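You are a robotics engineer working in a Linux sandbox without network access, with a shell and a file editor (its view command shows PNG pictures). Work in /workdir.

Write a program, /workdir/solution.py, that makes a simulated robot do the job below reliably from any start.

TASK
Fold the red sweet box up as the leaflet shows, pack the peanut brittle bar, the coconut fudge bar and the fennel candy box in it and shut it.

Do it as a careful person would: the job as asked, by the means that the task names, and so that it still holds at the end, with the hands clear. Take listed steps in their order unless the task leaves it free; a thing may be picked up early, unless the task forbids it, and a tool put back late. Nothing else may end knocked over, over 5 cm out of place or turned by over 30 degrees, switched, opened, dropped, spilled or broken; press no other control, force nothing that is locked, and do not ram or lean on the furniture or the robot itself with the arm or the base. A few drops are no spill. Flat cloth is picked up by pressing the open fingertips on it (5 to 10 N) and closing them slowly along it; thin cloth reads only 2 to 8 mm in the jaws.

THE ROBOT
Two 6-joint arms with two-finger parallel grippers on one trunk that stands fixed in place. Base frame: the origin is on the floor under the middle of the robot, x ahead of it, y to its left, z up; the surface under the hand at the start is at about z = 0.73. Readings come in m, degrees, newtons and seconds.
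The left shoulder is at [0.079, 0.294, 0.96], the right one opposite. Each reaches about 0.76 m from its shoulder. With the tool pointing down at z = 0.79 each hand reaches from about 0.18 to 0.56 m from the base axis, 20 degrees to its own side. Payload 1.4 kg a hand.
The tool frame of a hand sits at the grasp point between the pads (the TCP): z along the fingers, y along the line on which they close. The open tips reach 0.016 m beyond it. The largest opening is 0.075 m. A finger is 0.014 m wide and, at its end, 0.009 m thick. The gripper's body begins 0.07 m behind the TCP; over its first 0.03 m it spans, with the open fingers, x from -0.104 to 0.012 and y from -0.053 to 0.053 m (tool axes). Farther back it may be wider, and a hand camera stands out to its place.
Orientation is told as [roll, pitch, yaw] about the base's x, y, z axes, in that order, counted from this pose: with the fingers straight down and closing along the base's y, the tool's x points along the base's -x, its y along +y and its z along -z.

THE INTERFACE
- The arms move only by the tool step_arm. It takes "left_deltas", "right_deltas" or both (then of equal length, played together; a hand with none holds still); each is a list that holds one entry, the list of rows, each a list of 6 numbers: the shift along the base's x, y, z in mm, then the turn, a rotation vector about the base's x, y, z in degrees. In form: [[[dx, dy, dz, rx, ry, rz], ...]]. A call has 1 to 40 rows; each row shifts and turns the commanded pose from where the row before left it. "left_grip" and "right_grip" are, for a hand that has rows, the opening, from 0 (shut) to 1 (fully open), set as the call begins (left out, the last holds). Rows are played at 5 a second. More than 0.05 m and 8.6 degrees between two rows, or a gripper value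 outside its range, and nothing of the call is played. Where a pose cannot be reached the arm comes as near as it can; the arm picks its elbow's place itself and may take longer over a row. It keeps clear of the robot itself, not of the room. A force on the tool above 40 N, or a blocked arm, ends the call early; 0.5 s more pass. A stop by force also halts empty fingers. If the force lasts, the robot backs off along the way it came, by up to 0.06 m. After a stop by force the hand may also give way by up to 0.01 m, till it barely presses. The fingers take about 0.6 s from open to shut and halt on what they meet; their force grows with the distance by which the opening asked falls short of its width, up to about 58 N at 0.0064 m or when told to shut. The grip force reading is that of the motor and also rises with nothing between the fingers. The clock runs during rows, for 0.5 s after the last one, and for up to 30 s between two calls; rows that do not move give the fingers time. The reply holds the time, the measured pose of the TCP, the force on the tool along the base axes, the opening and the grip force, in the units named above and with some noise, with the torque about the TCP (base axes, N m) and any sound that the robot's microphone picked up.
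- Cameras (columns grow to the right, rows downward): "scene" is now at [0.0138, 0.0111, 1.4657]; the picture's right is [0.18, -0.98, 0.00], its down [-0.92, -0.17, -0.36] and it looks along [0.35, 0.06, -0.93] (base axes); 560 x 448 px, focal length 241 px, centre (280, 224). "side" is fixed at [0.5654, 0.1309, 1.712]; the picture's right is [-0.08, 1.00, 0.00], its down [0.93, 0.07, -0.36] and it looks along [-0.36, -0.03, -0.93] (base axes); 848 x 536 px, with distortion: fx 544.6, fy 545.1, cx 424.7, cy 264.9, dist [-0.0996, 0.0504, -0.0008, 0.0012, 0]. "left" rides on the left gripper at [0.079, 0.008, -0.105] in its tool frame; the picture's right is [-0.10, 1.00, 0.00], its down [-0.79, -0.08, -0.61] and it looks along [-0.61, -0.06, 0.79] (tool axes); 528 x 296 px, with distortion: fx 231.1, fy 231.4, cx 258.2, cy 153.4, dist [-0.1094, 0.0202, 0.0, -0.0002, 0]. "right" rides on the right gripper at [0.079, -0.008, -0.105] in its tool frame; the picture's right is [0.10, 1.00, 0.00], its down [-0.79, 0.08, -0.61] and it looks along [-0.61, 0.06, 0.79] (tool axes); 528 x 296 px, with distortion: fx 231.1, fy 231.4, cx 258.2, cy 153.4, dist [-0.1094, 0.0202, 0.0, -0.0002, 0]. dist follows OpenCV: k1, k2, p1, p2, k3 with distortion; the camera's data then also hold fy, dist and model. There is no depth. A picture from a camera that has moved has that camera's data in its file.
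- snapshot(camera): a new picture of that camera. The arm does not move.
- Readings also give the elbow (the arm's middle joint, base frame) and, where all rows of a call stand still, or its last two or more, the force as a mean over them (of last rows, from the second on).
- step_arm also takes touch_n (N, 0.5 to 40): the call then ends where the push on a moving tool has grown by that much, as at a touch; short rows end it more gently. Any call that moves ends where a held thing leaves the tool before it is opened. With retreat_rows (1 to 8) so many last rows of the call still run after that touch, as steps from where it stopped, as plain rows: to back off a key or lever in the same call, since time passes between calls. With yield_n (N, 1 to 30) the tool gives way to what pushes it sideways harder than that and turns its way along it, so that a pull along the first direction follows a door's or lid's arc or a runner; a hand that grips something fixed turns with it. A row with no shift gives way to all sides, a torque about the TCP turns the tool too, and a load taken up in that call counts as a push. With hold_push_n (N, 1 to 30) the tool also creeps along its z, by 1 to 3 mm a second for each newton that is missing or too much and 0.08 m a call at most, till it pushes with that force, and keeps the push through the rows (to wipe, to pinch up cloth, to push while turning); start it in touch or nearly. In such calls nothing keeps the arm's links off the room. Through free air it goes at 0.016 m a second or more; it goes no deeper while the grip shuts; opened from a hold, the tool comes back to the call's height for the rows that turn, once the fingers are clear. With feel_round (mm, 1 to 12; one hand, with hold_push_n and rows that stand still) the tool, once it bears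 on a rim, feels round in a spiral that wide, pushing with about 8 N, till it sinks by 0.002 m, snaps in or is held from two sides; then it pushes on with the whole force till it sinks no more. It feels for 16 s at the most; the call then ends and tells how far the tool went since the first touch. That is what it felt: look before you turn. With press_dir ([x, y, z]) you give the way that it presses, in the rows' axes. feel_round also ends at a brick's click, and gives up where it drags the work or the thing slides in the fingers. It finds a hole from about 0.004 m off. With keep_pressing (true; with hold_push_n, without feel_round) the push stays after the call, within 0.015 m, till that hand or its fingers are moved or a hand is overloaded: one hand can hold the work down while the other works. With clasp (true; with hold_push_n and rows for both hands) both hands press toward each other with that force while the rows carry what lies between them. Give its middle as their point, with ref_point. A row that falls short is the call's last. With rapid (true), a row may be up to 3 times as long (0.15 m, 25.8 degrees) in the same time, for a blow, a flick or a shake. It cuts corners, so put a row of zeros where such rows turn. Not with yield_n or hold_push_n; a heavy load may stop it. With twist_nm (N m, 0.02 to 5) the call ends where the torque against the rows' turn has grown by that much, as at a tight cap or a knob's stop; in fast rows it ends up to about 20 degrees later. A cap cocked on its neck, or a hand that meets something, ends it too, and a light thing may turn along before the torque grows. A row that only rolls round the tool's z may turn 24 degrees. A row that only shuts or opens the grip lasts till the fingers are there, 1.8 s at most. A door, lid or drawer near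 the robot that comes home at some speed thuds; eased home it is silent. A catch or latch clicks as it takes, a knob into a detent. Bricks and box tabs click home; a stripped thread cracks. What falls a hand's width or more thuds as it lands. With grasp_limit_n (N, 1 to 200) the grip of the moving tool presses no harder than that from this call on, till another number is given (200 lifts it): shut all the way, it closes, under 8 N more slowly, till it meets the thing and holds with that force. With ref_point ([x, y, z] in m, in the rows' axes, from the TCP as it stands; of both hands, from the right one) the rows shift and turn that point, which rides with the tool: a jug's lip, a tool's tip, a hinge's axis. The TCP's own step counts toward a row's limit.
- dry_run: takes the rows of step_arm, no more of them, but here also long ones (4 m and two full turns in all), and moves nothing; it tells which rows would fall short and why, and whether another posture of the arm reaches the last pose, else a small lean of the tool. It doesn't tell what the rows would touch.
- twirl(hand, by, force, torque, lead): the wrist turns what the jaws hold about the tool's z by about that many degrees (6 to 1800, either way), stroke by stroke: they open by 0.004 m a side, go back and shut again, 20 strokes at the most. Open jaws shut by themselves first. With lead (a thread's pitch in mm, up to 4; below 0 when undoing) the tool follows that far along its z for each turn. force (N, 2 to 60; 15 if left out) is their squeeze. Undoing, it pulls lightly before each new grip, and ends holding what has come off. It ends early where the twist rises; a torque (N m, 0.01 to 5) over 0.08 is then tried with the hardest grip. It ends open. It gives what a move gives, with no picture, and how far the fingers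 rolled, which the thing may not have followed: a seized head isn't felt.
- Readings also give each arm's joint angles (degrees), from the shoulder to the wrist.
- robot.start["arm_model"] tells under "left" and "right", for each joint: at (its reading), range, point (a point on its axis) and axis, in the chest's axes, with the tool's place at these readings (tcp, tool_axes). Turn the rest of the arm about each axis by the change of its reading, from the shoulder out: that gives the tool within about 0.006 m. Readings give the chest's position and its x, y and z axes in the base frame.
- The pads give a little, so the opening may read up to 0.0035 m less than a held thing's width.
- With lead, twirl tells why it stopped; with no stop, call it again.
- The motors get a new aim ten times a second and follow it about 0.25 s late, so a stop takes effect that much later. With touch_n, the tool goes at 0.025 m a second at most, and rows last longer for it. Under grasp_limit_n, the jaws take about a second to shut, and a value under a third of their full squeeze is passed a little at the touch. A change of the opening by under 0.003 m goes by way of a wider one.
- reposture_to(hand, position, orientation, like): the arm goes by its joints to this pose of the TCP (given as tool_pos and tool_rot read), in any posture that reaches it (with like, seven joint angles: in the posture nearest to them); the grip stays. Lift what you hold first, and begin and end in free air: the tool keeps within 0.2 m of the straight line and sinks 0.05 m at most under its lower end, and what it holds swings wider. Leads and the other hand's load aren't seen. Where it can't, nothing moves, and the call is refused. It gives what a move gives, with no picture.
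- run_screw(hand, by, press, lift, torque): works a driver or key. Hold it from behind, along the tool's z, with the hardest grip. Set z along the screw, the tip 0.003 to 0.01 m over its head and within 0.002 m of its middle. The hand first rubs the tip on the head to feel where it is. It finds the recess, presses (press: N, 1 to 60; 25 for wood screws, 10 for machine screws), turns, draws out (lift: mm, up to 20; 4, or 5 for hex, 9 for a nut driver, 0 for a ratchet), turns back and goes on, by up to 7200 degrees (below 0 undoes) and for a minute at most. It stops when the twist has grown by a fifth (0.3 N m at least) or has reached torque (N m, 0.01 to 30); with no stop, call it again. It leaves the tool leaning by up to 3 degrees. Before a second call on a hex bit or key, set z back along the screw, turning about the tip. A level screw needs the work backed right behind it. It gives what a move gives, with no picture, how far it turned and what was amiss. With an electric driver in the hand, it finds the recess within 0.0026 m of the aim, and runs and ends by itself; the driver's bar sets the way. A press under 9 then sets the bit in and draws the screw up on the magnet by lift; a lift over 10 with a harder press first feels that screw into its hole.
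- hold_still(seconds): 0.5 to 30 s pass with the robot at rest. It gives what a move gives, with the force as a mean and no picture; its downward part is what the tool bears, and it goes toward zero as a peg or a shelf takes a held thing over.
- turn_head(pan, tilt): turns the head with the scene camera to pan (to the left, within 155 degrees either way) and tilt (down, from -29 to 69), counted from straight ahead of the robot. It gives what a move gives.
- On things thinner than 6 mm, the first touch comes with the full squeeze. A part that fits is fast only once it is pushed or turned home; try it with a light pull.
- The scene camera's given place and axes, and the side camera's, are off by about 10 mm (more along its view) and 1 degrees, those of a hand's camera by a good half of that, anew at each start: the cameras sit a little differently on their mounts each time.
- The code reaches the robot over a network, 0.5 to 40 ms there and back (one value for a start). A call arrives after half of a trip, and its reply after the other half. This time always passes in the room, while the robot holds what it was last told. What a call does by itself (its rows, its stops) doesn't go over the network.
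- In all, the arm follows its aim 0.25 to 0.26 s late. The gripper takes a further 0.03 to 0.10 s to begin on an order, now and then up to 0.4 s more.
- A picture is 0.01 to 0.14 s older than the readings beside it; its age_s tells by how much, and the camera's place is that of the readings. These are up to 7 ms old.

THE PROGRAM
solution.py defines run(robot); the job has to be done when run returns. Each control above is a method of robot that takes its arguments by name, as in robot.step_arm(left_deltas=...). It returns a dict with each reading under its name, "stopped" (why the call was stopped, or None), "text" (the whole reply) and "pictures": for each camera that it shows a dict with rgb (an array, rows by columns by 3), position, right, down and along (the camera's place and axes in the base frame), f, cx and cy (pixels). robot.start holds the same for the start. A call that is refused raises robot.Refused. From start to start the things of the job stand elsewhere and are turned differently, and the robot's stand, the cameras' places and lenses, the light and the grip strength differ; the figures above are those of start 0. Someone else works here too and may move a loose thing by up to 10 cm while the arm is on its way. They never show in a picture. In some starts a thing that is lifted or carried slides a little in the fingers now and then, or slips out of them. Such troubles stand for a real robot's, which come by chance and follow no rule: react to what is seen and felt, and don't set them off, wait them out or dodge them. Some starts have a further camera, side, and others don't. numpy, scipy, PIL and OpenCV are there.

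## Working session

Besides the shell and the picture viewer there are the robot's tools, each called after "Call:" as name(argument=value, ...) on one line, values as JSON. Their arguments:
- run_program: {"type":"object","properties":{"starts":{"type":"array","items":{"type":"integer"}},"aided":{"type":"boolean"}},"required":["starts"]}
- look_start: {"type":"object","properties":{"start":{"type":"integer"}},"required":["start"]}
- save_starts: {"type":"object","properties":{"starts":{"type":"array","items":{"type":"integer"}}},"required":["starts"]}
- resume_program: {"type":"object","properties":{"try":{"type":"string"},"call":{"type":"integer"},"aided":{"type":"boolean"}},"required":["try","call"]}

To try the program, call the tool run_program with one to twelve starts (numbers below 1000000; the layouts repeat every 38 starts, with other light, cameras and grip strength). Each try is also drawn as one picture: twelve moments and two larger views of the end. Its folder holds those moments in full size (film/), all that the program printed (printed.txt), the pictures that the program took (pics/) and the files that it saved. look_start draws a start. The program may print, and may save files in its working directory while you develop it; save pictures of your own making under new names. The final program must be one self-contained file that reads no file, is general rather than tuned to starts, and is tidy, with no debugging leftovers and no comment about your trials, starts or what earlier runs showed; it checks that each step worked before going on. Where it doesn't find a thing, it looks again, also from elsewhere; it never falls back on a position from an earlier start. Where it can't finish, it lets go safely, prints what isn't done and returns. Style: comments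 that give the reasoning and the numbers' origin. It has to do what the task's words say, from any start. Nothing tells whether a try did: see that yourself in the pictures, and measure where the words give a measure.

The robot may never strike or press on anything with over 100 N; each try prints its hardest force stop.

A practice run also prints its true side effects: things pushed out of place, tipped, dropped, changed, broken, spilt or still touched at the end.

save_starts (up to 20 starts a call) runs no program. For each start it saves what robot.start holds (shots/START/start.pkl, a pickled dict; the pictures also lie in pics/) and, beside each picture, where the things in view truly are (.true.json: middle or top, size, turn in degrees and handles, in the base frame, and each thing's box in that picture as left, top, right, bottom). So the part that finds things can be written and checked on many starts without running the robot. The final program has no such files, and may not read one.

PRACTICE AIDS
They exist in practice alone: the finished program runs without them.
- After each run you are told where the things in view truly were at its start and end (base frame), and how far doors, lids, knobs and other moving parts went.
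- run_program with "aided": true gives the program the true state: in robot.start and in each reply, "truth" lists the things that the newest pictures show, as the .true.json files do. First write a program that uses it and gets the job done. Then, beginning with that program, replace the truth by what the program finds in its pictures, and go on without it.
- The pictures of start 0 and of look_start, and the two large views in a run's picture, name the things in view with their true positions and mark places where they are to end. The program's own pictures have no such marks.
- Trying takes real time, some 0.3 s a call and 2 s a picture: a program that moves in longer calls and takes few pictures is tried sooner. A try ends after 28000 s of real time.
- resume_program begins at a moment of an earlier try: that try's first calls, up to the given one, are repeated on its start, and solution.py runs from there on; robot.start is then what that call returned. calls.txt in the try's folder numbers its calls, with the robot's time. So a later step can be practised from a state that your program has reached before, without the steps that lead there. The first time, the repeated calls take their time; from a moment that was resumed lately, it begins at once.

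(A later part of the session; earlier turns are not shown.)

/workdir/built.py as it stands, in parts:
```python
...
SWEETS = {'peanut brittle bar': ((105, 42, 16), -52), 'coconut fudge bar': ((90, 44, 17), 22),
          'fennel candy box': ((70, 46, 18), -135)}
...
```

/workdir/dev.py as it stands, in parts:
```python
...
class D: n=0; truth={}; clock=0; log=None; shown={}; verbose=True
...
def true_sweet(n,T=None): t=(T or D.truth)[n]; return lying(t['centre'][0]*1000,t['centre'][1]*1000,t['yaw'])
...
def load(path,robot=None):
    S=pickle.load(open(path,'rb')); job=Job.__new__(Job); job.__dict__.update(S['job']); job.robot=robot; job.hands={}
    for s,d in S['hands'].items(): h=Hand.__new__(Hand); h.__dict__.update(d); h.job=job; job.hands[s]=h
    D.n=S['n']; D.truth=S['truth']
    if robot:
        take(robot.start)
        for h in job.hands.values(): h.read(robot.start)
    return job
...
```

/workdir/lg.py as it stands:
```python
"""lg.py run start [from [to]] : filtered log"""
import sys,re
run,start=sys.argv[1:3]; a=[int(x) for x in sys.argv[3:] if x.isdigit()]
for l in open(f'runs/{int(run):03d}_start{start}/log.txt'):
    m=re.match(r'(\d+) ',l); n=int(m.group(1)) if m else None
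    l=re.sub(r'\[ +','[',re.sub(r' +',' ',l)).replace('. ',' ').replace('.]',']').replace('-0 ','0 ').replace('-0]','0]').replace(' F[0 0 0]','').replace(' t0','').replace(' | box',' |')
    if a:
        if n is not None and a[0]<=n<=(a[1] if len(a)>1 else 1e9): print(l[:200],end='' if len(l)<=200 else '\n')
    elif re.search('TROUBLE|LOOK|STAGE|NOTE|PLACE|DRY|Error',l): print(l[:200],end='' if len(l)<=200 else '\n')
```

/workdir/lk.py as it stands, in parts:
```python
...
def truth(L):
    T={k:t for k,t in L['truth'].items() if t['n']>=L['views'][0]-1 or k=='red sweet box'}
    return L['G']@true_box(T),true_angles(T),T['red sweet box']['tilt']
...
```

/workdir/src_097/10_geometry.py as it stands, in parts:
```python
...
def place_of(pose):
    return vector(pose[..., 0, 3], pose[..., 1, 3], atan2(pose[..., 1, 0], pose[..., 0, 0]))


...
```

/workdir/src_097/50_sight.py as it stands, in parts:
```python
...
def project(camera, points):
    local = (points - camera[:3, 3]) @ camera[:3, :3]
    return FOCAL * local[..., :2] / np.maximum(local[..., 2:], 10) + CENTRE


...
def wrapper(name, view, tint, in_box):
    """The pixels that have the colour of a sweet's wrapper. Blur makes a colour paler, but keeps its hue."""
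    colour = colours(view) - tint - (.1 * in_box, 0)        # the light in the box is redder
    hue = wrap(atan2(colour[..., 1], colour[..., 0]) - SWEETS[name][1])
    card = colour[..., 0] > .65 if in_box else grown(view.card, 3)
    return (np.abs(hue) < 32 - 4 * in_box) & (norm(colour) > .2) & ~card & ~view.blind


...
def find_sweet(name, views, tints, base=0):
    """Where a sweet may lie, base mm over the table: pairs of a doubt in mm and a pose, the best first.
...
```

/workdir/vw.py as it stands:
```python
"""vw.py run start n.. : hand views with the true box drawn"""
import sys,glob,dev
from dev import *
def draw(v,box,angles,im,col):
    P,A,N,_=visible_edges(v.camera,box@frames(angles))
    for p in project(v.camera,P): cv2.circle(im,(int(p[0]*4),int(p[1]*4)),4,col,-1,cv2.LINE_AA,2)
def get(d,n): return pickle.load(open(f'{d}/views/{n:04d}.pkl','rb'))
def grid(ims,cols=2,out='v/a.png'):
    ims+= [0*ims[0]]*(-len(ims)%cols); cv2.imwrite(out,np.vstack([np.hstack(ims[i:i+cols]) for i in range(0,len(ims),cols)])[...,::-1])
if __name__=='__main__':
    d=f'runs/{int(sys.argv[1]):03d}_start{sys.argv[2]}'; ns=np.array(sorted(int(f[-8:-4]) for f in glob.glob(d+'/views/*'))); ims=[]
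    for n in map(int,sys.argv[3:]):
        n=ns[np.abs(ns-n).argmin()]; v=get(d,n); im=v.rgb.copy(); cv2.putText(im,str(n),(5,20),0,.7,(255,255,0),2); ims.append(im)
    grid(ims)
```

```bash
cd /workdir; python3 lg.py 97 0 746 850 | cut -c1-170 | head -70; ls runs/097_start0/ runs/097_start0/views | tr '\n' ' ' | tail -c 900
```

```text
746 1435s LOOK 2v 304 0.79 0.000 cpu2.5 [380.3 -53 3.4] err [0.3 0.4 -0.5] {'front ear': -5} 
746 1435s STAGE pack(peanutbrittlebar)
746 1435s TRY pack(peanutbrittlebar) 1
746 1435s PLACE [380.8 -53.3 2.8] left [6.2]
747 1444s retreat:714 l [52 -60 47] err[1 2 1][0 0 0] w2.5 |[0.7 -1.4 -0.5]
748 1445s retreat:715 l [51 -61 45] err[0 0 -1][0 0 0] w26.4 |[1.6 -2.5 -0.5]
749 1447s retreat:719 l [85 -61 95] err[-1 0 -1][0 0 0] w26.4 |[0.6 -2.4 -0.5]
751 1453s travel:689 r [291 -104 282] err[-1 1 2][1 0 0] w75.2 |[0.6 -2.4 -0.5]
753 1458s travel:689 l [150 -174 162] err[0 1 0][0 0 0] w74.8 |[0.6 -2.4 -0.5]
756 1460s travel:689 l [39 -22 178] err[2 -2 -3][0 0 0] w74.8 |[0.6 -2.4 -0.5]
759 1464s travel:689 l [315 -12 181] err[0 -1 1][0 0 0] w74.8 |[0.6 -2.4 -0.5]
762 1466s travel:689 l [250 97 142] err[-2 2 0][0 0 0] w74.8 |[0.6 -2.4 -0.5]
765 1471s travel:689 l [125 -64 160] err[-1 -1 0][0 0 0] w74.8 |[0.6 -2.4 -0.5]
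768 1475s travel:689 l [-53 4 128] err[-1 -1 -2][0 0 0] w74.8 |[0.6 -2.4 -0.5]
771 1484s travel:689 l [456 7 143] err[-2 2 -2][0 0 0] w74.8 |[0.6 -2.4 -0.5]
774 1489s travel:689 l [408 -70 282] err[1 1 2][0 0 0] w74.8 |[0.6 -2.4 -0.5]
776 1491s travel:689 r [237 -69 138] err[2 2 3][0 0 0] w75.2 |[0.6 -2.4 -0.5]
779 1495s travel:689 r [293 -107 284] err[2 -1 4][0 0 0] w75.2 |[0.6 -2.4 -0.5]
781 1499s travel:689 l [334 107 193] err[2 -2 1][0 0 0] w74.8 |[0.6 -2.4 -0.5]
782 1499s PRINT trouble: the peanut brittle bar is not to be seen
782 1499s TROUBLE Trouble('the peanut brittle bar is not to be seen') ['counted:128', 'pack:1925', 'spot:1471']
786 1504s travel:689 l [140 23 219] err[-1 5 5][1 1 0] w74.8 |[0.6 -2.4 -0.5]
787 1504s LOOK 1v 197 0.71 0.001 cpu1.3 [378.4 -54.1 2.4] err [4.1 0.7 -0.6] {} 
787 1504s TRY pack(peanutbrittlebar) 2
787 1504s PLACE [375 -40 0] left [12]
789 1514s travel:689 l [413 -76 282] err[3 1 2][0 0 0] w74.8 |[-4.1 -0.8 0.6]
791 1519s travel:689 r [83 -57 88] err[1 2 0][0 0 0] w33.9 |[-4.1 -0.8 0.6]
792 1520s hold:1618 r [51 -58 44] err[1 1 -2][-1 0 0] w33.9 |[-4.1 -0.8 0.6]
793 1522s shut_jaws:1489 r [52 -60 44] err[2 -1 -2][0 0 0] w2.6 |[-2.2 -2.8 0.6]
794 1522s bend:1484 r [51 -60 44] err[1 -1 -2][0 0 0] F[0 0 -2] w2.6 |[-2.2 -2.8 0.6]
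795 1524s carry:1601 r [33 -67 45] err[3 -3 -1][-1 0 0] F[0 0 -2] w2.6 |[-17.3 -7.4 -1.4]
796 1524s carry:1604 r [51 -61 44] err[1 -2 -1][0 0 0] F[0 0 -2] w2.6 |[-2.1 -3.1 -0.2]
797 1525s retreat:714 r [52 -60 44] err[2 -1 -1][0 0 0] w2.6 |[-1.1 -2.1 -0.2]
798 1526s retreat:715 r [49 -56 47] err[-1 3 2][1 0 0] w26.4 |[-1.1 -2.1 -0.2]
799 1528s retreat:719 r [84 -59 97] err[-2 0 1][0 0 0] w26.4 |[-1.1 -2.1 -0.2]
801 1531s travel:689 r [130 18 214] err[0 -1 2][0 0 0] w74.6 |[-1.1 -2.1 -0.2]
802 1531s LOOK 1v 175 0.72 0.000 cpu1.3 [370.3 -43.1 -0.6] err [1.3 -0.5 0.1] {} 
804 1538s travel:689 r [306 -76 284] err[-1 1 4][0 0 0] w74.6 |[-1.3 0.5 -0.1]
806 1542s travel:689 l [173 -140 131] err[-1 0 -3][0 0 0] w74.8 |[-1.3 0.5 -0.1]
809 1546s travel:689 l [394 -86 288] err[1 -2 8][0 0 0] w74.8 |[-1.3 0.5 -0.1]
811 1548s travel:689 r [39 -59 185] err[-2 0 -2][0 0 0] w74.6 |[-1.3 0.5 -0.1]
814 1552s travel:689 r [306 -76 282] err[-1 1 2][0 0 1] w74.6 |[-1.3 0.5 -0.1]
816 1555s travel:689 l [307 -4 178] err[-2 1 2][0 0 0] w74.8 |[-1.3 0.5 -0.1]
819 1558s travel:689 l [222 67 162] err[-4 -1 0][0 0 0] w74.8 |[-1.3 0.5 -0.1]
822 1560s travel:689 l [148 -51 188] err[-4 -3 2][0 0 0] w74.8 |[-1.3 0.5 -0.1]
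825 1565s travel:689 l [393 -88 281] err[0 -4 1][0 0 0] w74.8 |[-1.3 0.5 -0.1]
827 1570s travel:689 r [174 125 121] err[1 4 -2][1 0 0] w74.6 |[-1.3 0.5 -0.1]
830 1574s travel:689 r [309 -81 279] err[2 -4 -1][-1 0 0] w74.6 |[-1.3 0.5 -0.1]
832 1578s travel:689 l [451 -18 92] err[0 3 -1][0 1 0] w74.8 |[-1.3 0.5 -0.1]
835 1582s travel:689 l [393 -83 282] err[0 0 2][0 0 0] w74.8 |[-1.3 0.5 -0.1]
837 1584s travel:689 r [233 -63 194] err[3 -1 -4][-1 0 0] w74.6 |[-1.3 0.5 -0.1]
840 1587s travel:689 r [303 -75 287] err[-3 1 7][1 0 0] w74.6 |[-1.3 0.5 -0.1]
842 1590s travel:689 l [311 54 149] err[0 -3 1][0 0 0] w74.8 |[-1.3 0.5 -0.1]
843 1590s PRINT trouble: the peanut brittle bar is not to be seen
843 1590s TROUBLE Trouble('the peanut brittle bar is not to be seen') ['counted:128', 'pack:1925', 'spot:1471']
847 1596s travel:689 l [156 26 209] err[1 1 1][0 0 0] w74.8 |[-1.3 0.5 -0.1]
848 1596s LOOK 1v 193 0.72 0.000 cpu0.2 [370.3 -43.1 -0.6] err [2.9 1 -0.7] {} 
848 1596s TRY pack(peanutbrittlebar) 3
848 1596s PLACE [371.2 -46 -1.3] left [12]
850 1604s travel:689 l [163 -138 165] err[0 0 1][0 0 0] w74.8 |[-2.9 -1 0.7]
0395.pkl 0398.pkl 0413.pkl 0416.pkl 0424.pkl 0427.pkl 0442.pkl 0453.pkl 0467.pkl 0470.pkl 0478.pkl 0488.pkl 0491.pkl 0498.pkl 0511.pkl 0520.pkl 0535.pkl 0538.pkl 0546.pkl 0561.pkl 0564.pkl 0589.pkl 0592.pkl 0600.pkl 0612.pkl 0615.pkl 0623.pkl 0648.pkl 0651.pkl 0661.pkl 0672.pkl 0687.pkl 0690.pkl 0715.pkl 0718.pkl 0743.pkl 0746.pkl 0754.pkl 0757.pkl 0760.pkl 0763.pkl 0766.pkl 0769.pkl 0772.pkl 0777.pkl 0782.pkl 0787.pkl 0802.pkl 0807.pkl 0812.pkl 0817.pkl 0820.pkl 0823.pkl 0828.pkl 0833.pkl 0838.pkl 0843.pkl 0848.pkl 0851.pkl 0854.pkl 0857.pkl 0860.pkl 0863.pkl 0866.pkl 0869.pkl 0874.pkl 0879.pkl 0884.pkl 0887.pkl 0890.pkl 0893.pkl 0896.pkl 0899.pkl 0904.pkl 0909.pkl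 0914.pkl 0919.pkl 0924.pkl 0927.pkl 0930.pkl 0933.pkl 0936.pkl 0939.pkl 0942.pkl 0945.pkl 0950.pkl 0955.pkl 0960.pkl 0963.pkl 0966.pkl 0969.pkl 0972.pkl 0975.pkl 0978.pkl 0981.pkl 0984.pkl 0988.pkl 0993.pkl 0998.pkl 1003.pkl 
```

```bash
cd /workdir; cat src/70_place.py
```

```text
# ---------------------------------------------------------------------------------------------------- moving the box

def pinch(name, angles, spot, turn, point=TIP):
    """The pose that pinches a panel; the spot and the tool's axes are given as on the flat blank."""
    return panel(name, angles) @ at((*spot, CARD / 2), turn, point)


def bend(hand, pose_at, start, end, force, point=TIP):
    """Follow pose_at from one set of angles to another."""
    count = 1 + int(np.abs(np.subtract(end, start)).max() / 5)
    hand.move(*[pose_at(*np.atleast_1d(angles)) for angles in ramp(start, end, count)], force=force, point=point,
              turn=6, step=12)


def shut_jaws(hand):
    hand.move(grip=0, wait=3)
    if not .8 < hand.width < 6:
        raise Trouble('the jaws missed the card')


# The box is held and carried by its front wall. A grip is a place along that wall and the hand's lean.
ASIDE = 50, 45                                  # this one leaves room for the other hand
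GRIPS = ASIDE, (30, 20), (0, 0), (-30, -20)


def front_grip(grip, front=90, base=0):
    """Where the box is rocked back, the jaws come down upright all the same."""
    x, lean = grip
    return pinch('front', {'base': base, 'front': front}, (x, -103), rx(90 + base) @ tilted(lean, 0, 90))


def over(pose):
    return moved(backed(pose, 45), 10 * Z)


def holding_poses(grip, angles):
    """Left alone, the box rocks back until a half raised lid lies on the table."""
    first = front_grip(grip, angles['front'], angles['back'] if 5 < angles['back'] < 45 else angles['base'])
    return np.array([front_grip(grip), first, over(first)])


def holding_ease(hand, grip, angles, boxes):
    return np.min([hand.ease(hand.world(pose, boxes)) for pose in holding_poses(grip, angles)], 0)


class Needs:
    """The poses that a hand has to take at the box, those in which it presses hard, and whether the other holds the box."""

    def __init__(self, hand, poses, pressing=(), held=False):
        self.hand, self.held = hand, held
        self.poses = [(hand, pose, 0) for pose in poses] + [(hand, pose, 20) for pose in pressing]
        if held:
            self.poses += [(hand.other, pose, 0) for pose in holding_poses(ASIDE, hand.job.angles)]


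PLACES = vector(*np.mgrid[270:560:15, -280:281:20, -204:25:6]).reshape(-1, 3)
AMPLE = 12                  # degrees of ease beyond which one place for the box is as good as another


def rate(job, places, needs, angles=None):
    """How well each place of the box (x, y, yaw) suits the needs, as the least ease that it leaves."""
    angles, boxes = angles or job.angles, lying(*places.T)
    ease = np.minimum(FLOOR.read(job.room.table, put(boxes, OUTLINES[0])).min(-1) / 2, AMPLE)

    def limit(measure):
        """Hopeless places are not looked at any further."""
        left = np.flatnonzero(ease > -8)
        if len(left):
            ease[left] = np.minimum(ease[left], measure(left))

    def commanded(hand, pose, force, left):
        world = hand.world(pose, boxes[left])
        return hand.pressing(world, force) if force else world

    def arm_gap(left):
        links = {RIGHT: [], LEFT: []}
        for hand, pose, force in needs.poses:
            links[hand.side].append(hand.links(hand.inverse(commanded(hand, pose, force, left)))[:, ::2])
        return np.min([norm(a[:, :, None] - b[:, None]).min((1, 2)) for a in links[RIGHT] for b in links[LEFT]], 0)

    for hand, pose, force in needs.poses:
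        limit(lambda left: hand.ease(commanded(hand, pose, force, left)))
        if put(pose, TIP)[2] < 5:                           # these fingertips have to stand on the table
            limit(lambda left: FLOOR.read(job.room.table, put(hand.world(pose, boxes[left]), TIP)) / 3)
    limit(lambda left: job.room.clearance(put(boxes[left], rim(angles))).min(-1) / 3)
    limit(lambda left: job.room.clearance(put(lying(*way_to(job, places[left], 4)[:3].T), rim(angles))).min((1, 2)))
    if needs.held:
        limit(lambda left: (arm_gap(left) - ARM_GAP) / 2)
    elif angles['front'] > 60:                              # some hand has to be able to fetch the box from there
        limit(lambda left: np.max([holding_ease(hand, grip, angles, boxes[left])
                                   for hand in job.hands.values() for grip in GRIPS], 0))
    for place in job.awkward:
        ease -= 8 * (effort(place, places) < .5)
    return ease


def effort(start, places):
    return norm(places[..., :2] - start[:2]) / 100 + np.abs(wrap(places[..., 2] - start[2])) / 30


def best_place(job, choices, angles=None):
    """Among places and choices of needs, the pair that suits best. The box is not moved for a small gain."""
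    places = np.vstack([place_of(job.box), PLACES])
    eases = np.array([rate(job, places, needs, angles) for needs in choices])
    scores = eases + 4 * np.minimum(eases - 5, 0) - effort(places[0], places)
    scores[:, 0] += AMPLE * (eases[:, 0] > 6)
    for name, pose in job.sweets.items():                   # nor does it go for little where a sweet has to make way
        if name not in job.packed:
            points = put(inv(lying(*places.T)) @ pose, solid(name)[4:])
            scores -= 2 * (1 + job.moves.count(name)) * (card_distance(points, angles or job.angles).min(-1) < 25)
    choice, i = np.unravel_index(scores.argmax(), scores.shape)
    return places[i], choices[choice]


def way_to(job, place, count=12):
    change = place - place_of(job.box)
    change[..., 2] = wrap(change[..., 2])
    return place_of(job.box) + np.multiply.outer(ramp(0, 1, count), change)


def carry(hand, place, force):
    """Slide the box over the table by the panel in the jaws."""
    job, grip = hand.job, inv(hand.job.box) @ hand.aim
    hand.clear_way()
    way = way_to(job, place, 2 + int(4 * effort(place_of(job.box), place)))
    job.fresh = False
    try:
        hand.go(lying(*way.T) @ grip, force=force, step=18, turn=5)
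    finally:
        job.move_box(lying(*place_of(hand.pose() @ inv(grip))))
    hand.go(job.box @ grip)             # friction leaves the soft arm a little short; it must not go on pulling


def hold(hand, grip):
    job = hand.job
    if hand.holding == grip:
        return
    job.let_go()
    job.look()
    hand.clear_way()
    start = job.angles['front'], job.angles['base']
    pose = front_grip(grip, *start)
    hand.approach(over(pose), 34)
    job.fresh, hand.holding = False, grip
    hand.move(backed(pose, 30), pose, step=12)
    shut_jaws(hand)
    bend(hand, partial(front_grip, grip), start, (90, 0), 2)
    job.angles |= {'front': 90, 'base': 0}


def drag(job, starts, directions, goal, force):
    """Draw the shut fingertips 70 mm from one of the starts, as nearly toward the goal as can be. They lean as they must."""
    job.let_go()
    turns, chosen = random_turns(job.rng, 4000), job.rng.integers(len(starts), size=4000)
    ways, gains = np.stack([starts, starts + 70 * directions], 1)[chosen], (directions @ goal)[chosen]
    poses = at(ways - Z * put(turns, FINGER * (1, -1, 1) - TIP)[:, None, :, 2:].min(-2), turns[:, None])
    points = put(poses[:, 0], np.vstack(hand_parts(0))[::3])
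    gaps = [np.where(points[..., 2] > 15, job.card_distance(points), 15)]
    gaps += [sweet_distance(name, pose, points) for name, pose in job.sweets.items()]
    options = []
    for hand in job.hands.values():
        ease = np.minimum(np.minimum(hand.ease(poses), hand.ease(backed(poses, 35))).min(1), np.min(gaps, (0, 2)) - 1)
        scores = np.minimum(ease, 8) - 8 * turns[:, 2, 2] + 20 * gains
        options += [(scores[i], hand, poses[i]) for i in np.flatnonzero((ease > 1) & (gains > 0))]
    if not options:
        raise Trouble('no fingertip can get at what is to be moved')
    _, hand, (first, last) = max(options, key=lambda option: option[0])
    hand.clear_way()
    hand.travel(backed(first, 35), 0)
    job.fresh = False
    hand.go(backed(first, 3), step=10)
    hand.go(first, force=force)
    hand.go(last, step=10)
    hand.go(backed(hand.pose(), 4), force=0)
    hand.go(backed(hand.aim, 35), step=12)


def tow(job, place):
    """Where no hand can get at the front wall, a fingertip on the box's floor drags it some way toward a place."""
    way = unit((place - place_of(job.box)) * (1, 1, 0))
    spots = put(job.box, vector([-50, 0, 50], [[-20], [10], [35]], CARD).reshape(-1, 3))
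    drag(job, spots, way + 0 * spots, way, 3)
    job.move_box(moved(job.box, 35 * way))
    raise Trouble('the box had to be towed')


def bring(job, place, keeper):
    """Carry the box to a place, changing hands where one cannot go on. The keeper is to hold it there, if any is."""
    for _ in range(4):
        if effort(place_of(job.box), place) < .2:
            return
        way = np.vstack([place_of(job.box), way_to(job, place)])
        eases = {(hand, grip): hand.ease(hand.world(front_grip(grip), lying(*way.T)))
                 for hand in job.hands.values() for grip in GRIPS}
        for (hand, grip), ease in eases.items():
            if hand.holding != grip:
                ease[0] = holding_ease(hand, grip, job.angles, job.box)
        least = np.clip(np.max([*eases.values()], 0).min() - .5, -3, 3)
        counts = {option: np.cumprod(ease > least).sum() for option, ease in eases.items()}
        hand, grip = max(counts, key=lambda option: (counts[option], option[0].holding == option[1],
                                                     option == (keeper, ASIDE), min(eases[option].min(), 8)))
        if counts[hand, grip] < 2:
            tow(job, place)
        hold(hand, grip)
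        carry(hand, way[counts[hand, grip] - 1], 2)


def arrange(job, poses, sides=(RIGHT, LEFT), pressing=(), held=False):
    """Put the box where one hand can take these poses, with the other holding it if need be. Returns that hand."""
    place, needs = best_place(job, [Needs(job.hands[side], poses, pressing, held) for side in sides])
    hand = needs.hand
    make_way(job, lying(*way_to(job, place).T), needs.poses)
    bring(job, place, hand.other if held else None)
    if held:
        hold(hand.other, ASIDE)
        hand.other.move(force=8)
    else:
        job.let_go()
    job.look()
    hand.clear_way()
    return hand


# ---- The flat blank offers nothing to grip, so a fingertip on the table shoves its edge.

GYRATION = 150              # friction resists the blank's turning as if it all acted this far from its middle


def list_shoves():
    """For pushes square to the blank's straight edges: the fingertip's spot, its direction, and the blank's motions."""
    outside = np.min(OUTSIDE, 0)
    points, normals = (values[EDGE_IS_CUT][::3] for values in (EDGE_POINTS * (1, 1, 0), EDGE_NORMALS))
    tangents = np.cross(normals, Z)
    good = np.all([SHEET.read(outside, points + 17 * normals) > 14]
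                  + [np.abs(SHEET.read(outside, points + along * tangents)) < 2 for along in (-12, 12)], 0)
    for point, normal in zip(points[good], normals[good]):
        for direction in put(rz([-12, 0, 12]), -normal):
            turning = np.cross(point - MIDDLE, direction)[2] / GYRATION ** 2 + 1e-6
            pivot = twist(Z, MIDDLE + np.cross(Z, direction) / turning)
            lever = norm(put(pivot, point))
            for length in (20, 45, 75, 110, 150):           # of the fingertip's way
                yield point + 8 * normal, direction, screw(pivot, np.linspace(0, length, 8) * np.sign(turning) / lever / DEG)


def shove_poses(hand, places, directions):
    """Poses for a fingertip at the places, and their ease. Tilted into its push, a fingertip rides over the card."""
    away = (places - hand.pivots[0]) * (1, 1, 0)
    tilt = np.clip((norm(away).max(-1) - 420) / 4.5, 0, np.where(dot(unit(away[:, 0]), directions) < .2, 30, 6))
    poses = np.array([hand.upright(places + Z * 5 * sin(tilt)[:, None, None], tilt[:, None], yaw) for yaw in (0, 70, -70)])
    ease = np.minimum(hand.ease(poses[:, :, ::2]), FLOOR.read(hand.job.room.table, places[:, ::2]) / 3).min(-1)
    best = np.minimum(ease, 8).argmax(0), np.arange(len(places))
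    return poses[best], ease[best]


def shove(job, goals):
    """One push toward the nearest of the goal places, chosen by looking two pushes ahead."""
    def coordinates(boxes):
        return np.concatenate([put(boxes, MIDDLE)[..., :2], GYRATION * boxes[..., :2, 0]], -1)

    tree = cKDTree(coordinates(lying(*goals.T)))
    spots, directions, motions = map(np.array, zip(*list_shoves()))
    boxes = job.box @ motions
    ways = dot(boxes[..., :3, :3], spots[:, None, None]) + boxes[..., :3, 3]
    directions = directions @ job.box[:3, :3].T
    ways = np.concatenate([ways[:, :1] - 9 * directions[:, None], ways], 1)
    plans = {hand: shove_poses(hand, ways, directions) for hand in job.hands.values()}
    ease = np.max([ease for _, ease in plans.values()], 0)
    room = job.room.clearance(put(boxes, rim({}))).min(-1)
    table = FLOOR.read(job.room.table, put(boxes, MIDDLE))
    allowed = np.flatnonzero((ease > 4) & (room.min(1) >= np.minimum(room[:, 0] - 4, 15))
                             & (table[:, -1] >= np.minimum(table[:, 0], 70)))
    if not len(allowed):
        raise Trouble('the blank cannot be shoved')
    left = tree.query(coordinates(boxes[allowed, -1]))[0]
    costs = {}
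    for i, distance in sorted(zip(allowed, left), key=lambda option: option[1])[:120]:
        next_spots = put(boxes[i, -1], spots)
        near = np.min([norm(next_spots - hand.pivots[0] * (1, 1, 0)) for hand in plans], 0) < 460
        near &= (next_spots[:, 0] > 250) & (FLOOR.read(job.room.table, next_spots) > 20)
        then = tree.query(coordinates(boxes[i, -1] @ motions[near, -1]))[0].min(initial=np.inf)
        costs[i] = min(distance, then + 15) + .3 * distance + .03 * norm(ways[i, -1] - ways[i, 0])
    i = min(costs, key=costs.get)
    hand = max(plans, key=lambda hand: plans[hand][1][i])
    poses = plans[hand][0][i]
    if make_way(job, boxes[i], [], ways[i]):
        return
    hand.clear_way()
    hand.travel(moved(poses[0], 30 * Z), 0)
    job.fresh = False
    hand.go(moved(poses[0], 2 * Z), step=10)
    hand.go(poses[0], force=1)
    rise = 0
    for part in np.array_split(np.arange(1, 9), 3):
        hand.go(moved(poses[part], rise * Z), step=12)
        while hand.lag() > 12 and rise < 6:                 # the fingertip sticks to the table
            rise += 1.5
            hand.go(moved(poses[part[-1]], rise * Z))
        job.move_box(boxes[i, part[-1] - 1])
        if hand.lag() > 25:                                 # the blank has met something
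            break
    hand.go(moved(hand.pose(), 35 * Z - 5 * directions[i]), force=0, step=12)


def lay_out(job, poses, pressing):
    """The hand that can take these poses at the flat blank; if neither can, None, after a shove toward a better place."""
    choices = [Needs(hand, poses, pressing) for hand in job.hands.values()]
    places = np.vstack([place_of(job.box), PLACES])
    scores = np.array([rate(job, places, needs) for needs in choices])
    if scores[:, 0].max() < min(scores.max() - 4, 5):
        return shove(job, places[scores.max(0) > min(scores.max() - 1.5, 10)])
    needs = choices[scores[:, 0].argmax()]
    if not make_way(job, job.box[None], needs.poses):
        needs.hand.clear_way()
        return needs.hand
```

```bash
cd /workdir; python3 vw.py 97 0 754 757 760 763 807 851 && echo ok; grep SURVEY runs/097_start0/log.txt; python3 - <<'E'
import dev,glob
from dev import *
for f in sorted(glob.glob('runs/097_start0/st/*'))[::3]:
    j=load(f); print(f[-12:],place_of(j.sweets['peanut brittle bar']),place_of(j.G@true_sweet('peanut brittle bar')) if hasattr(j,'G') else '',D.truth['peanut brittle bar']['n'])
E
```

```text
ok
80 111s SURVEY [-20.   -4.5   0.4] [('peanut', array([ -0.2,   1.3, 179.6])), ('coconu', array([  5.2,   2. , 178.2])), ('fennel', array([  2.6,   3.1, 178.9]))]
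/st/0080.pkl [186.3 160.1  95.9] [185.  159.7 -83.6] 80
/st/0112.pkl [185.8 160.8  96.5] [194.4 105.8 -82.6] 112
/st/0159.pkl [185.8 160.8  96.5] [194.4 105.8 -82.6] 159
/st/0205.pkl [185.8 160.8  96.5] [194.4 105.8 -82.6] 205
/st/0287.pkl [185.8 160.8  96.5] [194.4 105.8 -82.6] 287
/st/0416.pkl [185.8 160.8  96.5] [183.4 105.7 -85.6] 416
/st/0538.pkl [181.7 109.5  90.8] [168.7  48.6 -93.6] 538
/st/0615.pkl [181.7 109.5  90.8] [168.7  48.6 -93.6] 615
/st/0718.pkl [181.7 109.5  90.8] [168.7  48.6 -93.6] 718
/st/0848.pkl [181.7 109.5  90.8] [168.7  48.6 -93.6] 848
/st/0963.pkl [181.7 109.5  90.8] [168.7  48.6 -93.6] 963
```

View /workdir/v/a.png

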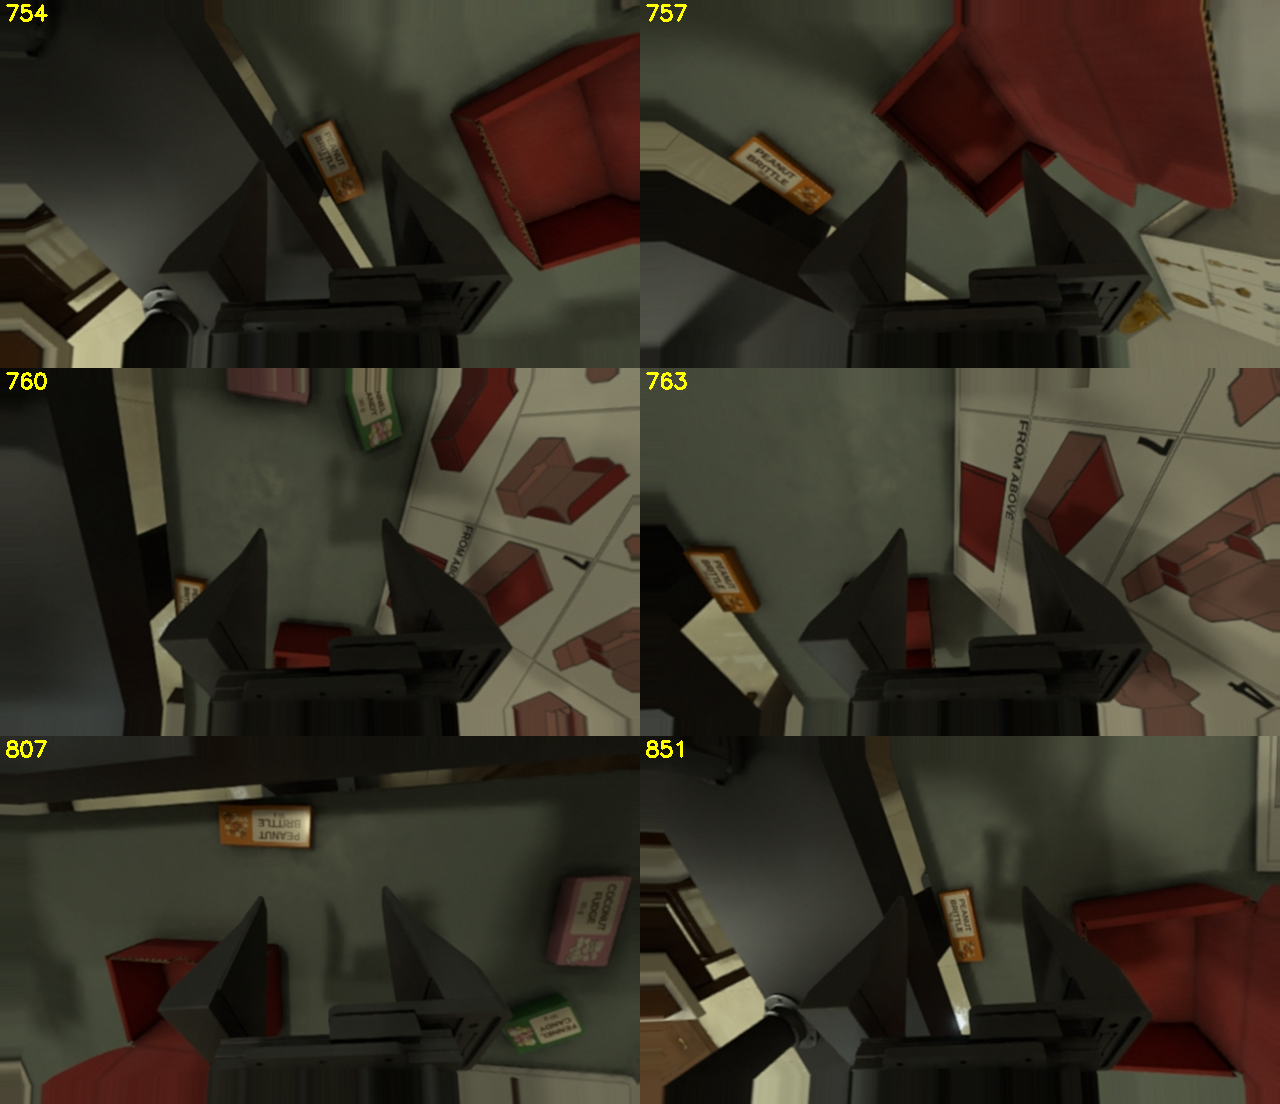

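```bash
cd /workdir; cat > t80.py <<'E'
"""t80.py run start name n.. : wrapper masks"""
import sys,dev,glob
from dev import *
from vw import get,grid
d=f'runs/{int(sys.argv[1]):03d}_start{sys.argv[2]}'; name=[n for n in SWEETS if n.startswith(sys.argv[3])][0]
job=load(sorted(glob.glob(d+'/st/*'))[-1]); ns=np.array(sorted(int(f[-8:-4]) for f in glob.glob(d+'/views/*'))); ims=[]
for n in map(int,sys.argv[4:]):
    n=ns[np.abs(ns-n).argmin()]; v=get(d,n); im=v.rgb.copy()
    tp=job.G@true_sweet(name,v.truth); z=v.truth[name]['centre'][2]*1000-730
    m=wrapper(name,v,job.tints[v.side],False); im2=im.copy(); im2[m]=(0,255,255); im2[v.card]=(255,0,0); im2[v.blind]//=3
    c=project(v.camera,tp[:3,3]).astype(int); c=np.clip(c,(80,60),(560,308))
    crop=lambda a:cv2.resize(a[c[1]-60:c[1]+60,c[0]-80:c[0]+80],None,fx=2,fy=2,interpolation=cv2.INTER_NEAREST)
    a=np.hstack([crop(im),crop(im2)]); cv2.putText(a,str(n),(5,20),0,.7,(255,255,0),2); ims.append(a)
    print(n,place_of(tp),round(z),[(round(s,1),place_of(p)) for s,p in find_sweet(name,[v],job.tints)[:2]],job.tints[v.side].round(2).tolist())
grid(ims)
E
python3 t80.py 97 0 pea 754 757 807 851 884 887
```

```text
754 [168.7  48.6 -93.6] 8 [] [-0.05000000074505806, -0.25]
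757 [168.7  48.6 -93.6] 8 [] [-0.05000000074505806, -0.25]
807 [168.7  48.6 -93.6] 8 [] [-0.05000000074505806, -0.25]
851 [168.7  48.6 -93.6] 8 [] [-0.05000000074505806, -0.25]
884 [168.7  48.6 -93.6] 8 [] [-0.05000000074505806, -0.25]
887 [168.7  48.6 -93.6] 8 [] [-0.05000000074505806, -0.25]
```

View /workdir/v/a.png

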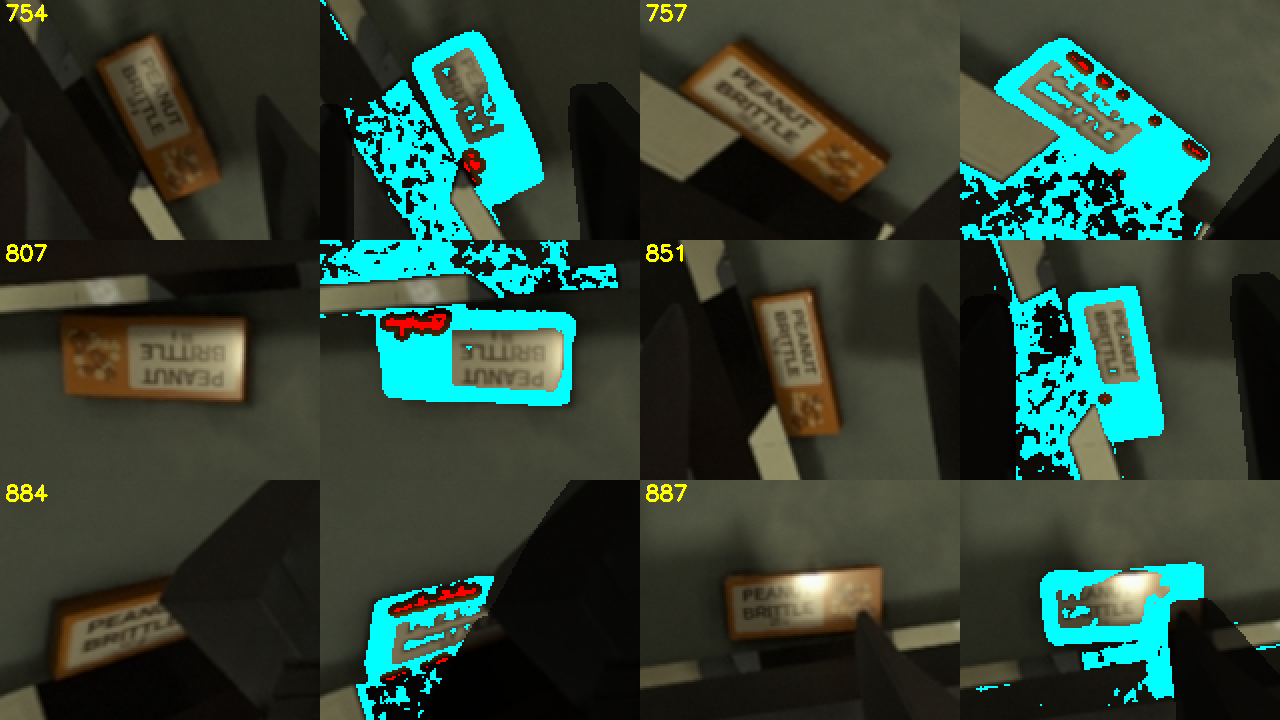

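```bash
cd /workdir; python3 lg.py 97 16 775 800 | cut -c1-190; python3 vw.py 97 16 779 783 796 799 802 805 && echo ok
```

```text
775 1484s LOOK 1v 191 0.79 0.000 cpu0.1 [400.2 185 24.1] err [0.2 1.3 0.3] {} 
775 1484s STAGE pack(coconutfudgebar)
775 1484s TRY pack(coconutfudgebar) 1
775 1484s PLACE [401.5 185.3 24.4] left [12]
777 1492s travel:689 l [364 -51 174] err[1 1 0][0 0 0] w74.8 |[-0.3 -1.3 -0.3]
780 1497s travel:689 l [399 -60 71] err[2 3 -2][0 0 0] w74.8 |[-0.3 -1.3 -0.3]
782 1498s transfer:1841 l [397 -62 26] err[0 1 -2][0 0 0] w65.7 |[-0.3 -1.3 -0.3]
783 1499s transfer:1842 l [397 -63 1] err[0 -1 -2][-1 0 0] w65.7 |[-0.3 -1.3 -0.3]
784 1501s transfer:1843 l [398 -63 2] err[1 0 -1][0 0 0] w43.5 |[-0.3 -1.3 -0.3]
785 1503s transfer:1844 l [398 -61 47] err[1 2 0][0 0 0] w43.5 |[-0.3 -1.3 -0.3]
787 1505s NOTE stopped in row 1 (left hand): the held thing left the tool; the commanded pose is now the measured one {'stopped in row 1 (left hand)': 'the held thing left the tool; the comm
788 1512s travel:689 l [-2 -4 104] err[-2 0 -4][0 0 1] w0.0 |[-0.3 -1.3 -0.3]
788 1512s travel:689 l [-2 -4 104] err[-2 0 -4][0 0 1] w0.0 |[-0.3 -1.3 -0.3]
788 1512s PRINT trouble: the coconut fudge bar slipped out
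788 1512s TROUBLE Trouble('the coconut fudge bar slipped out') ['counted:128', 'pack:1934', 'transfer:1859']
792 1522s travel:689 l [81 47 269] err[0 1 2][0 0 0] w75.0 |[-0.3 -1.3 -0.3]
793 1522s LOOK 1v 140 0.80 0.005 cpu0.1 [400.2 185 24.1] err [2.4 0.5 -0.1] {'top': -4} 
793 1522s TRY pack(coconutfudgebar) 2
793 1522s PLACE [401.6 183 24 ] left [12]
795 1528s travel:689 l [347 -52 146] err[-1 1 1][0 0 0] w75.0 |[-2.4 -0.5 0.1]
798 1533s travel:689 l [1 -29 186] err[0 -1 -1][0 0 0] w75.0 |[-2.4 -0.5 0.1]
ok
```

View /workdir/v/a.png

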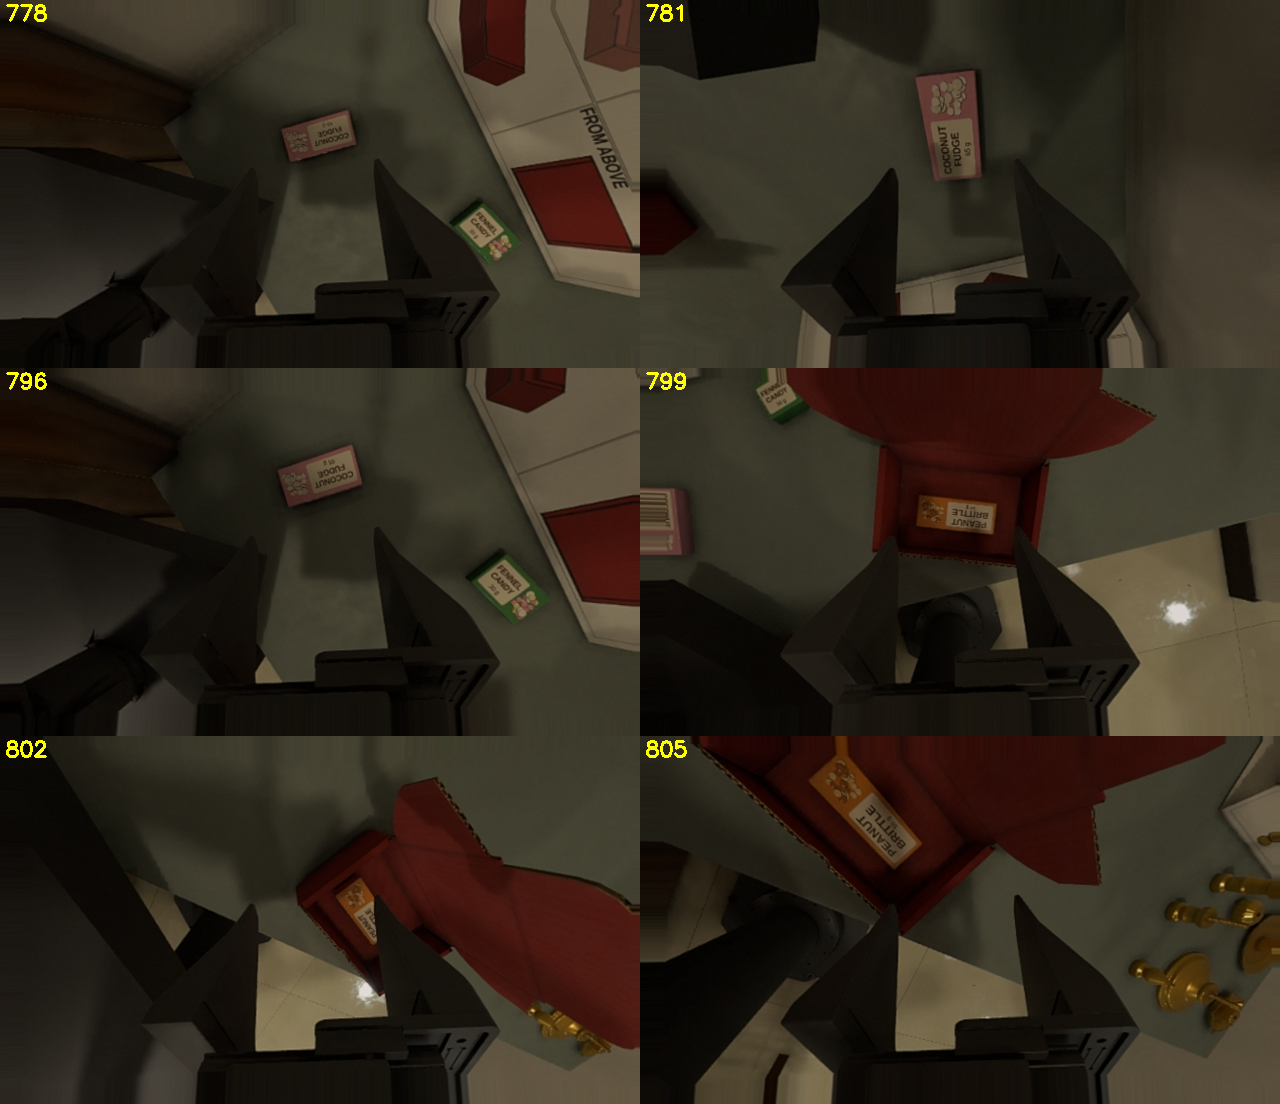

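```bash
cd /workdir; python3 t80.py 97 16 coc 778 781 796 832 872 903; cp v/a.png v/b.png; python3 lg.py 97 18 778 835 | cut -c1-150; python3 t80.py 97 18 coc 815 832 835 838 841 879
```

```text
778 [ 179.6  520.7 -149.9] 8 [(np.float64(3.2), array([180.6, 521. ,  29.3])), (np.float64(3.3), array([180.5, 520.9,  29.8]))] [0.03999999910593033, -0.2800000011920929]
781 [ 179.6  520.7 -149.9] 8 [(np.float64(2.5), array([180.5, 519.6,  30.1])), (np.float64(2.6), array([180.6, 519.5,  30. ]))] [0.03999999910593033, -0.2800000011920929]
796 [ 181.6  527.7 -149.9] 8 [] [0.03999999910593033, -0.2800000011920929]
832 [ 181.6  527.7 -149.9] 8 [] [0.03999999910593033, -0.2800000011920929]
872 [ 181.6  527.7 -149.9] 8 [] [0.03999999910593033, -0.2800000011920929]
905 [ 181.6  527.7 -149.9] 8 [] [0.03999999910593033, -0.2800000011920929]
778 1507s LOOK 1v 217 0.76 0.000 cpu0.2 [363.3 -67.6 -12.1] err [0 -0.2 -0.3] {} 
778 1507s STAGE pack(coconutfudgebar)
778 1507s TRY pack(coconutfudgebar) 1
778 1507s PLACE [363.1 -67.6 -12.4] left [6.6]
780 1516s travel:689 l [205 -137 184] err[0 0 1][0 0 0] w75.1 |[0 0.2 0.3]
783 1523s travel:689 l [252 -191 73] err[0 1 0][0 0 0] w75.1 |[0 0.2 0.3]
785 1524s transfer:1841 l [252 -194 27] err[0 -2 0][0 0 0] w66.1 |[0 0.2 0.3]
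786 1525s NOTE {'left hand out of reach, approached as far as the arm can': "row 3 (row 3: the arm would meet the robot's body; short by 0.007 m and 0
787 1526s PRINT trouble: the left hand fell short
787 1526s TROUBLE OutOfReach('the left hand fell short') ['counted:128', 'pack:1934', 'transfer:1842', 'go:577']
789 1528s retreat:714 l [252 -196 19] err[1 0 1][0 0 0] w65.8 |[0 0.2 0.3]
790 1529s retreat:715 l [251 -196 19] err[0 0 1][0 0 0] w74.7 |[0 0.2 0.3]
791 1530s retreat:719 l [251 -193 85] err[0 2 2][0 0 0] w75.0 |[0 0.2 0.3]
794 1535s travel:689 l [8 -21 215] err[2 0 -3][0 0 0] w75.0 |[0 0.2 0.3]
795 1535s LOOK 1v 174 0.80 0.000 cpu0.1 [363.3 -67.6 -12.1] err [-0.6 1.7 0.1] {} 
795 1535s TRY pack(coconutfudgebar) 2
795 1535s PLACE [315 -60 -12] left [12]
797 1545s travel:689 l [393 -160 281] err[0 0 2][1 0 0] w75.0 |[0.6 -1.7 -0.1]
799 1549s travel:689 r [0 -58 99] err[0 1 -1][0 0 0] w34.1 |[0.6 -1.7 -0.1]
800 1551s hold:1618 r [0 -59 44] err[0 0 -2][0 0 0] w34.1 |[0.6 -1.7 -0.1]
801 1552s shut_jaws:1489 r [0 -60 44] err[0 -1 -2][0 0 0] w2.3 |[0.6 -1.7 0.2]
802 1553s bend:1484 r [0 -61 44] err[0 -2 -1][0 0 0] F[0 0 -2] w2.3 |[1.6 -1.5 0.5]
803 1554s carry:1601 r [3 -108 45] err[-1 1 -1][0 0 0] F[0 0 -2] w2.3 |[3.7 -50.1 -0.1]
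804 1555s carry:1604 r [0 -60 44] err[0 -1 -1][0 0 0] F[0 0 -2] w2.3 |[0.9 -1.9 0.1]
805 1556s retreat:714 r [-1 -60 45] err[-1 -1 0][0 0 0] w2.3 |[-0.2 -1.1 0.1]
806 1557s retreat:715 r [-1 -58 46] err[-1 1 0][0 0 0] w26.2 |[-0.2 -1.1 0.1]
807 1558s retreat:719 r [0 -59 112] err[0 0 2][0 0 0] w26.2 |[-0.2 -1.1 0.1]
809 1564s travel:689 r [79 57 277] err[-1 2 1][0 0 0] w74.8 |[-0.2 -1.1 0.1]
810 1564s LOOK 1v 205 0.76 0.002 cpu2.9 [315.3 -59.5 -12.1] err [-4.1 -1 1 ] {'flap': 8, 'wing': 7, 'left top': -4} WRONG
812 1572s travel:689 r [294 31 282] err[0 0 2][0 0 0] w74.8 |[4.1 0.9 -1 ]
814 1575s travel:689 l [253 -150 153] err[1 0 0][-1 0 0] w75.0 |[4.1 0.9 -1 ]
817 1579s travel:689 l [253 -133 74] err[0 3 1][0 0 0] w75.0 |[4.1 0.9 -1 ]
819 1580s transfer:1841 l [254 -135 28] err[1 0 0][0 0 0] w65.8 |[4.1 0.9 -1 ]
820 1581s transfer:1842 l [253 -138 19] err[0 -2 16][-1 1 0] w65.2 |[4.1 0.9 -1 ]
821 1583s transfer:1843 l [248 -129 18] err[-4 6 16][0 3 0] w47.4 |[4.1 0.9 -1 ]
822 1584s transfer:1844 l [254 -132 49] err[2 3 1][1 0 0] w32.7 |[4.1 0.9 -1 ]
824 1593s travel:689 l [-2 -3 107] err[-2 1 -1][0 0 0] w0.0 |[4.1 0.9 -1.1]
824 1593s PRINT trouble: the coconut fudge bar slipped out
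824 1593s TROUBLE Trouble('the coconut fudge bar slipped out') ['counted:128', 'pack:1934', 'transfer:1859']
828 1600s travel:689 l [174 44 176] err[2 -2 -2][-1 -1 0] w75.0 |[4.1 0.9 -1 ]
829 1600s LOOK 1v 129 0.85 0.000 cpu0.1 [315.3 -59.5 -12.1] err [-0.7 -1 -0.4] {} 
829 1600s TRY pack(coconutfudgebar) 3
829 1600s PLACE [315 -60 -12] left [12]
831 1609s travel:689 l [262 -125 205] err[1 2 3][1 0 0] w75.0 |[0.7 1 0.4]
834 1613s travel:689 l [-13 -15 156] err[-2 -1 1][0 0 0] w75.0 |[0.7 1 0.4]
815 [230.7 218.6  47.9] 8 [(np.float64(2.8), array([230.5, 218.8,  46.9]))] [-0.009999999776482582, -0.25]
832 [233.7 214.6  47.9] 8 [] [-0.009999999776482582, -0.25]
835 [233.7 214.6  47.9] 8 [(np.float64(6.4), array([231. , 217.3,  51.4]))] [-0.009999999776482582, -0.25]
838 [233.7 214.6  47.9] 8 [] [-0.009999999776482582, -0.25]
841 [233.7 214.6  47.9] 8 [(np.float64(5.0), array([230.3, 216.7,  48.3])), (np.float64(5.1), array([230.6, 216.8,  48.1]))] [-0.009999999776482582, -0.25]
881 [233.7 214.6  47.9] 8 [] [-0.009999999776482582, -0.25]
```

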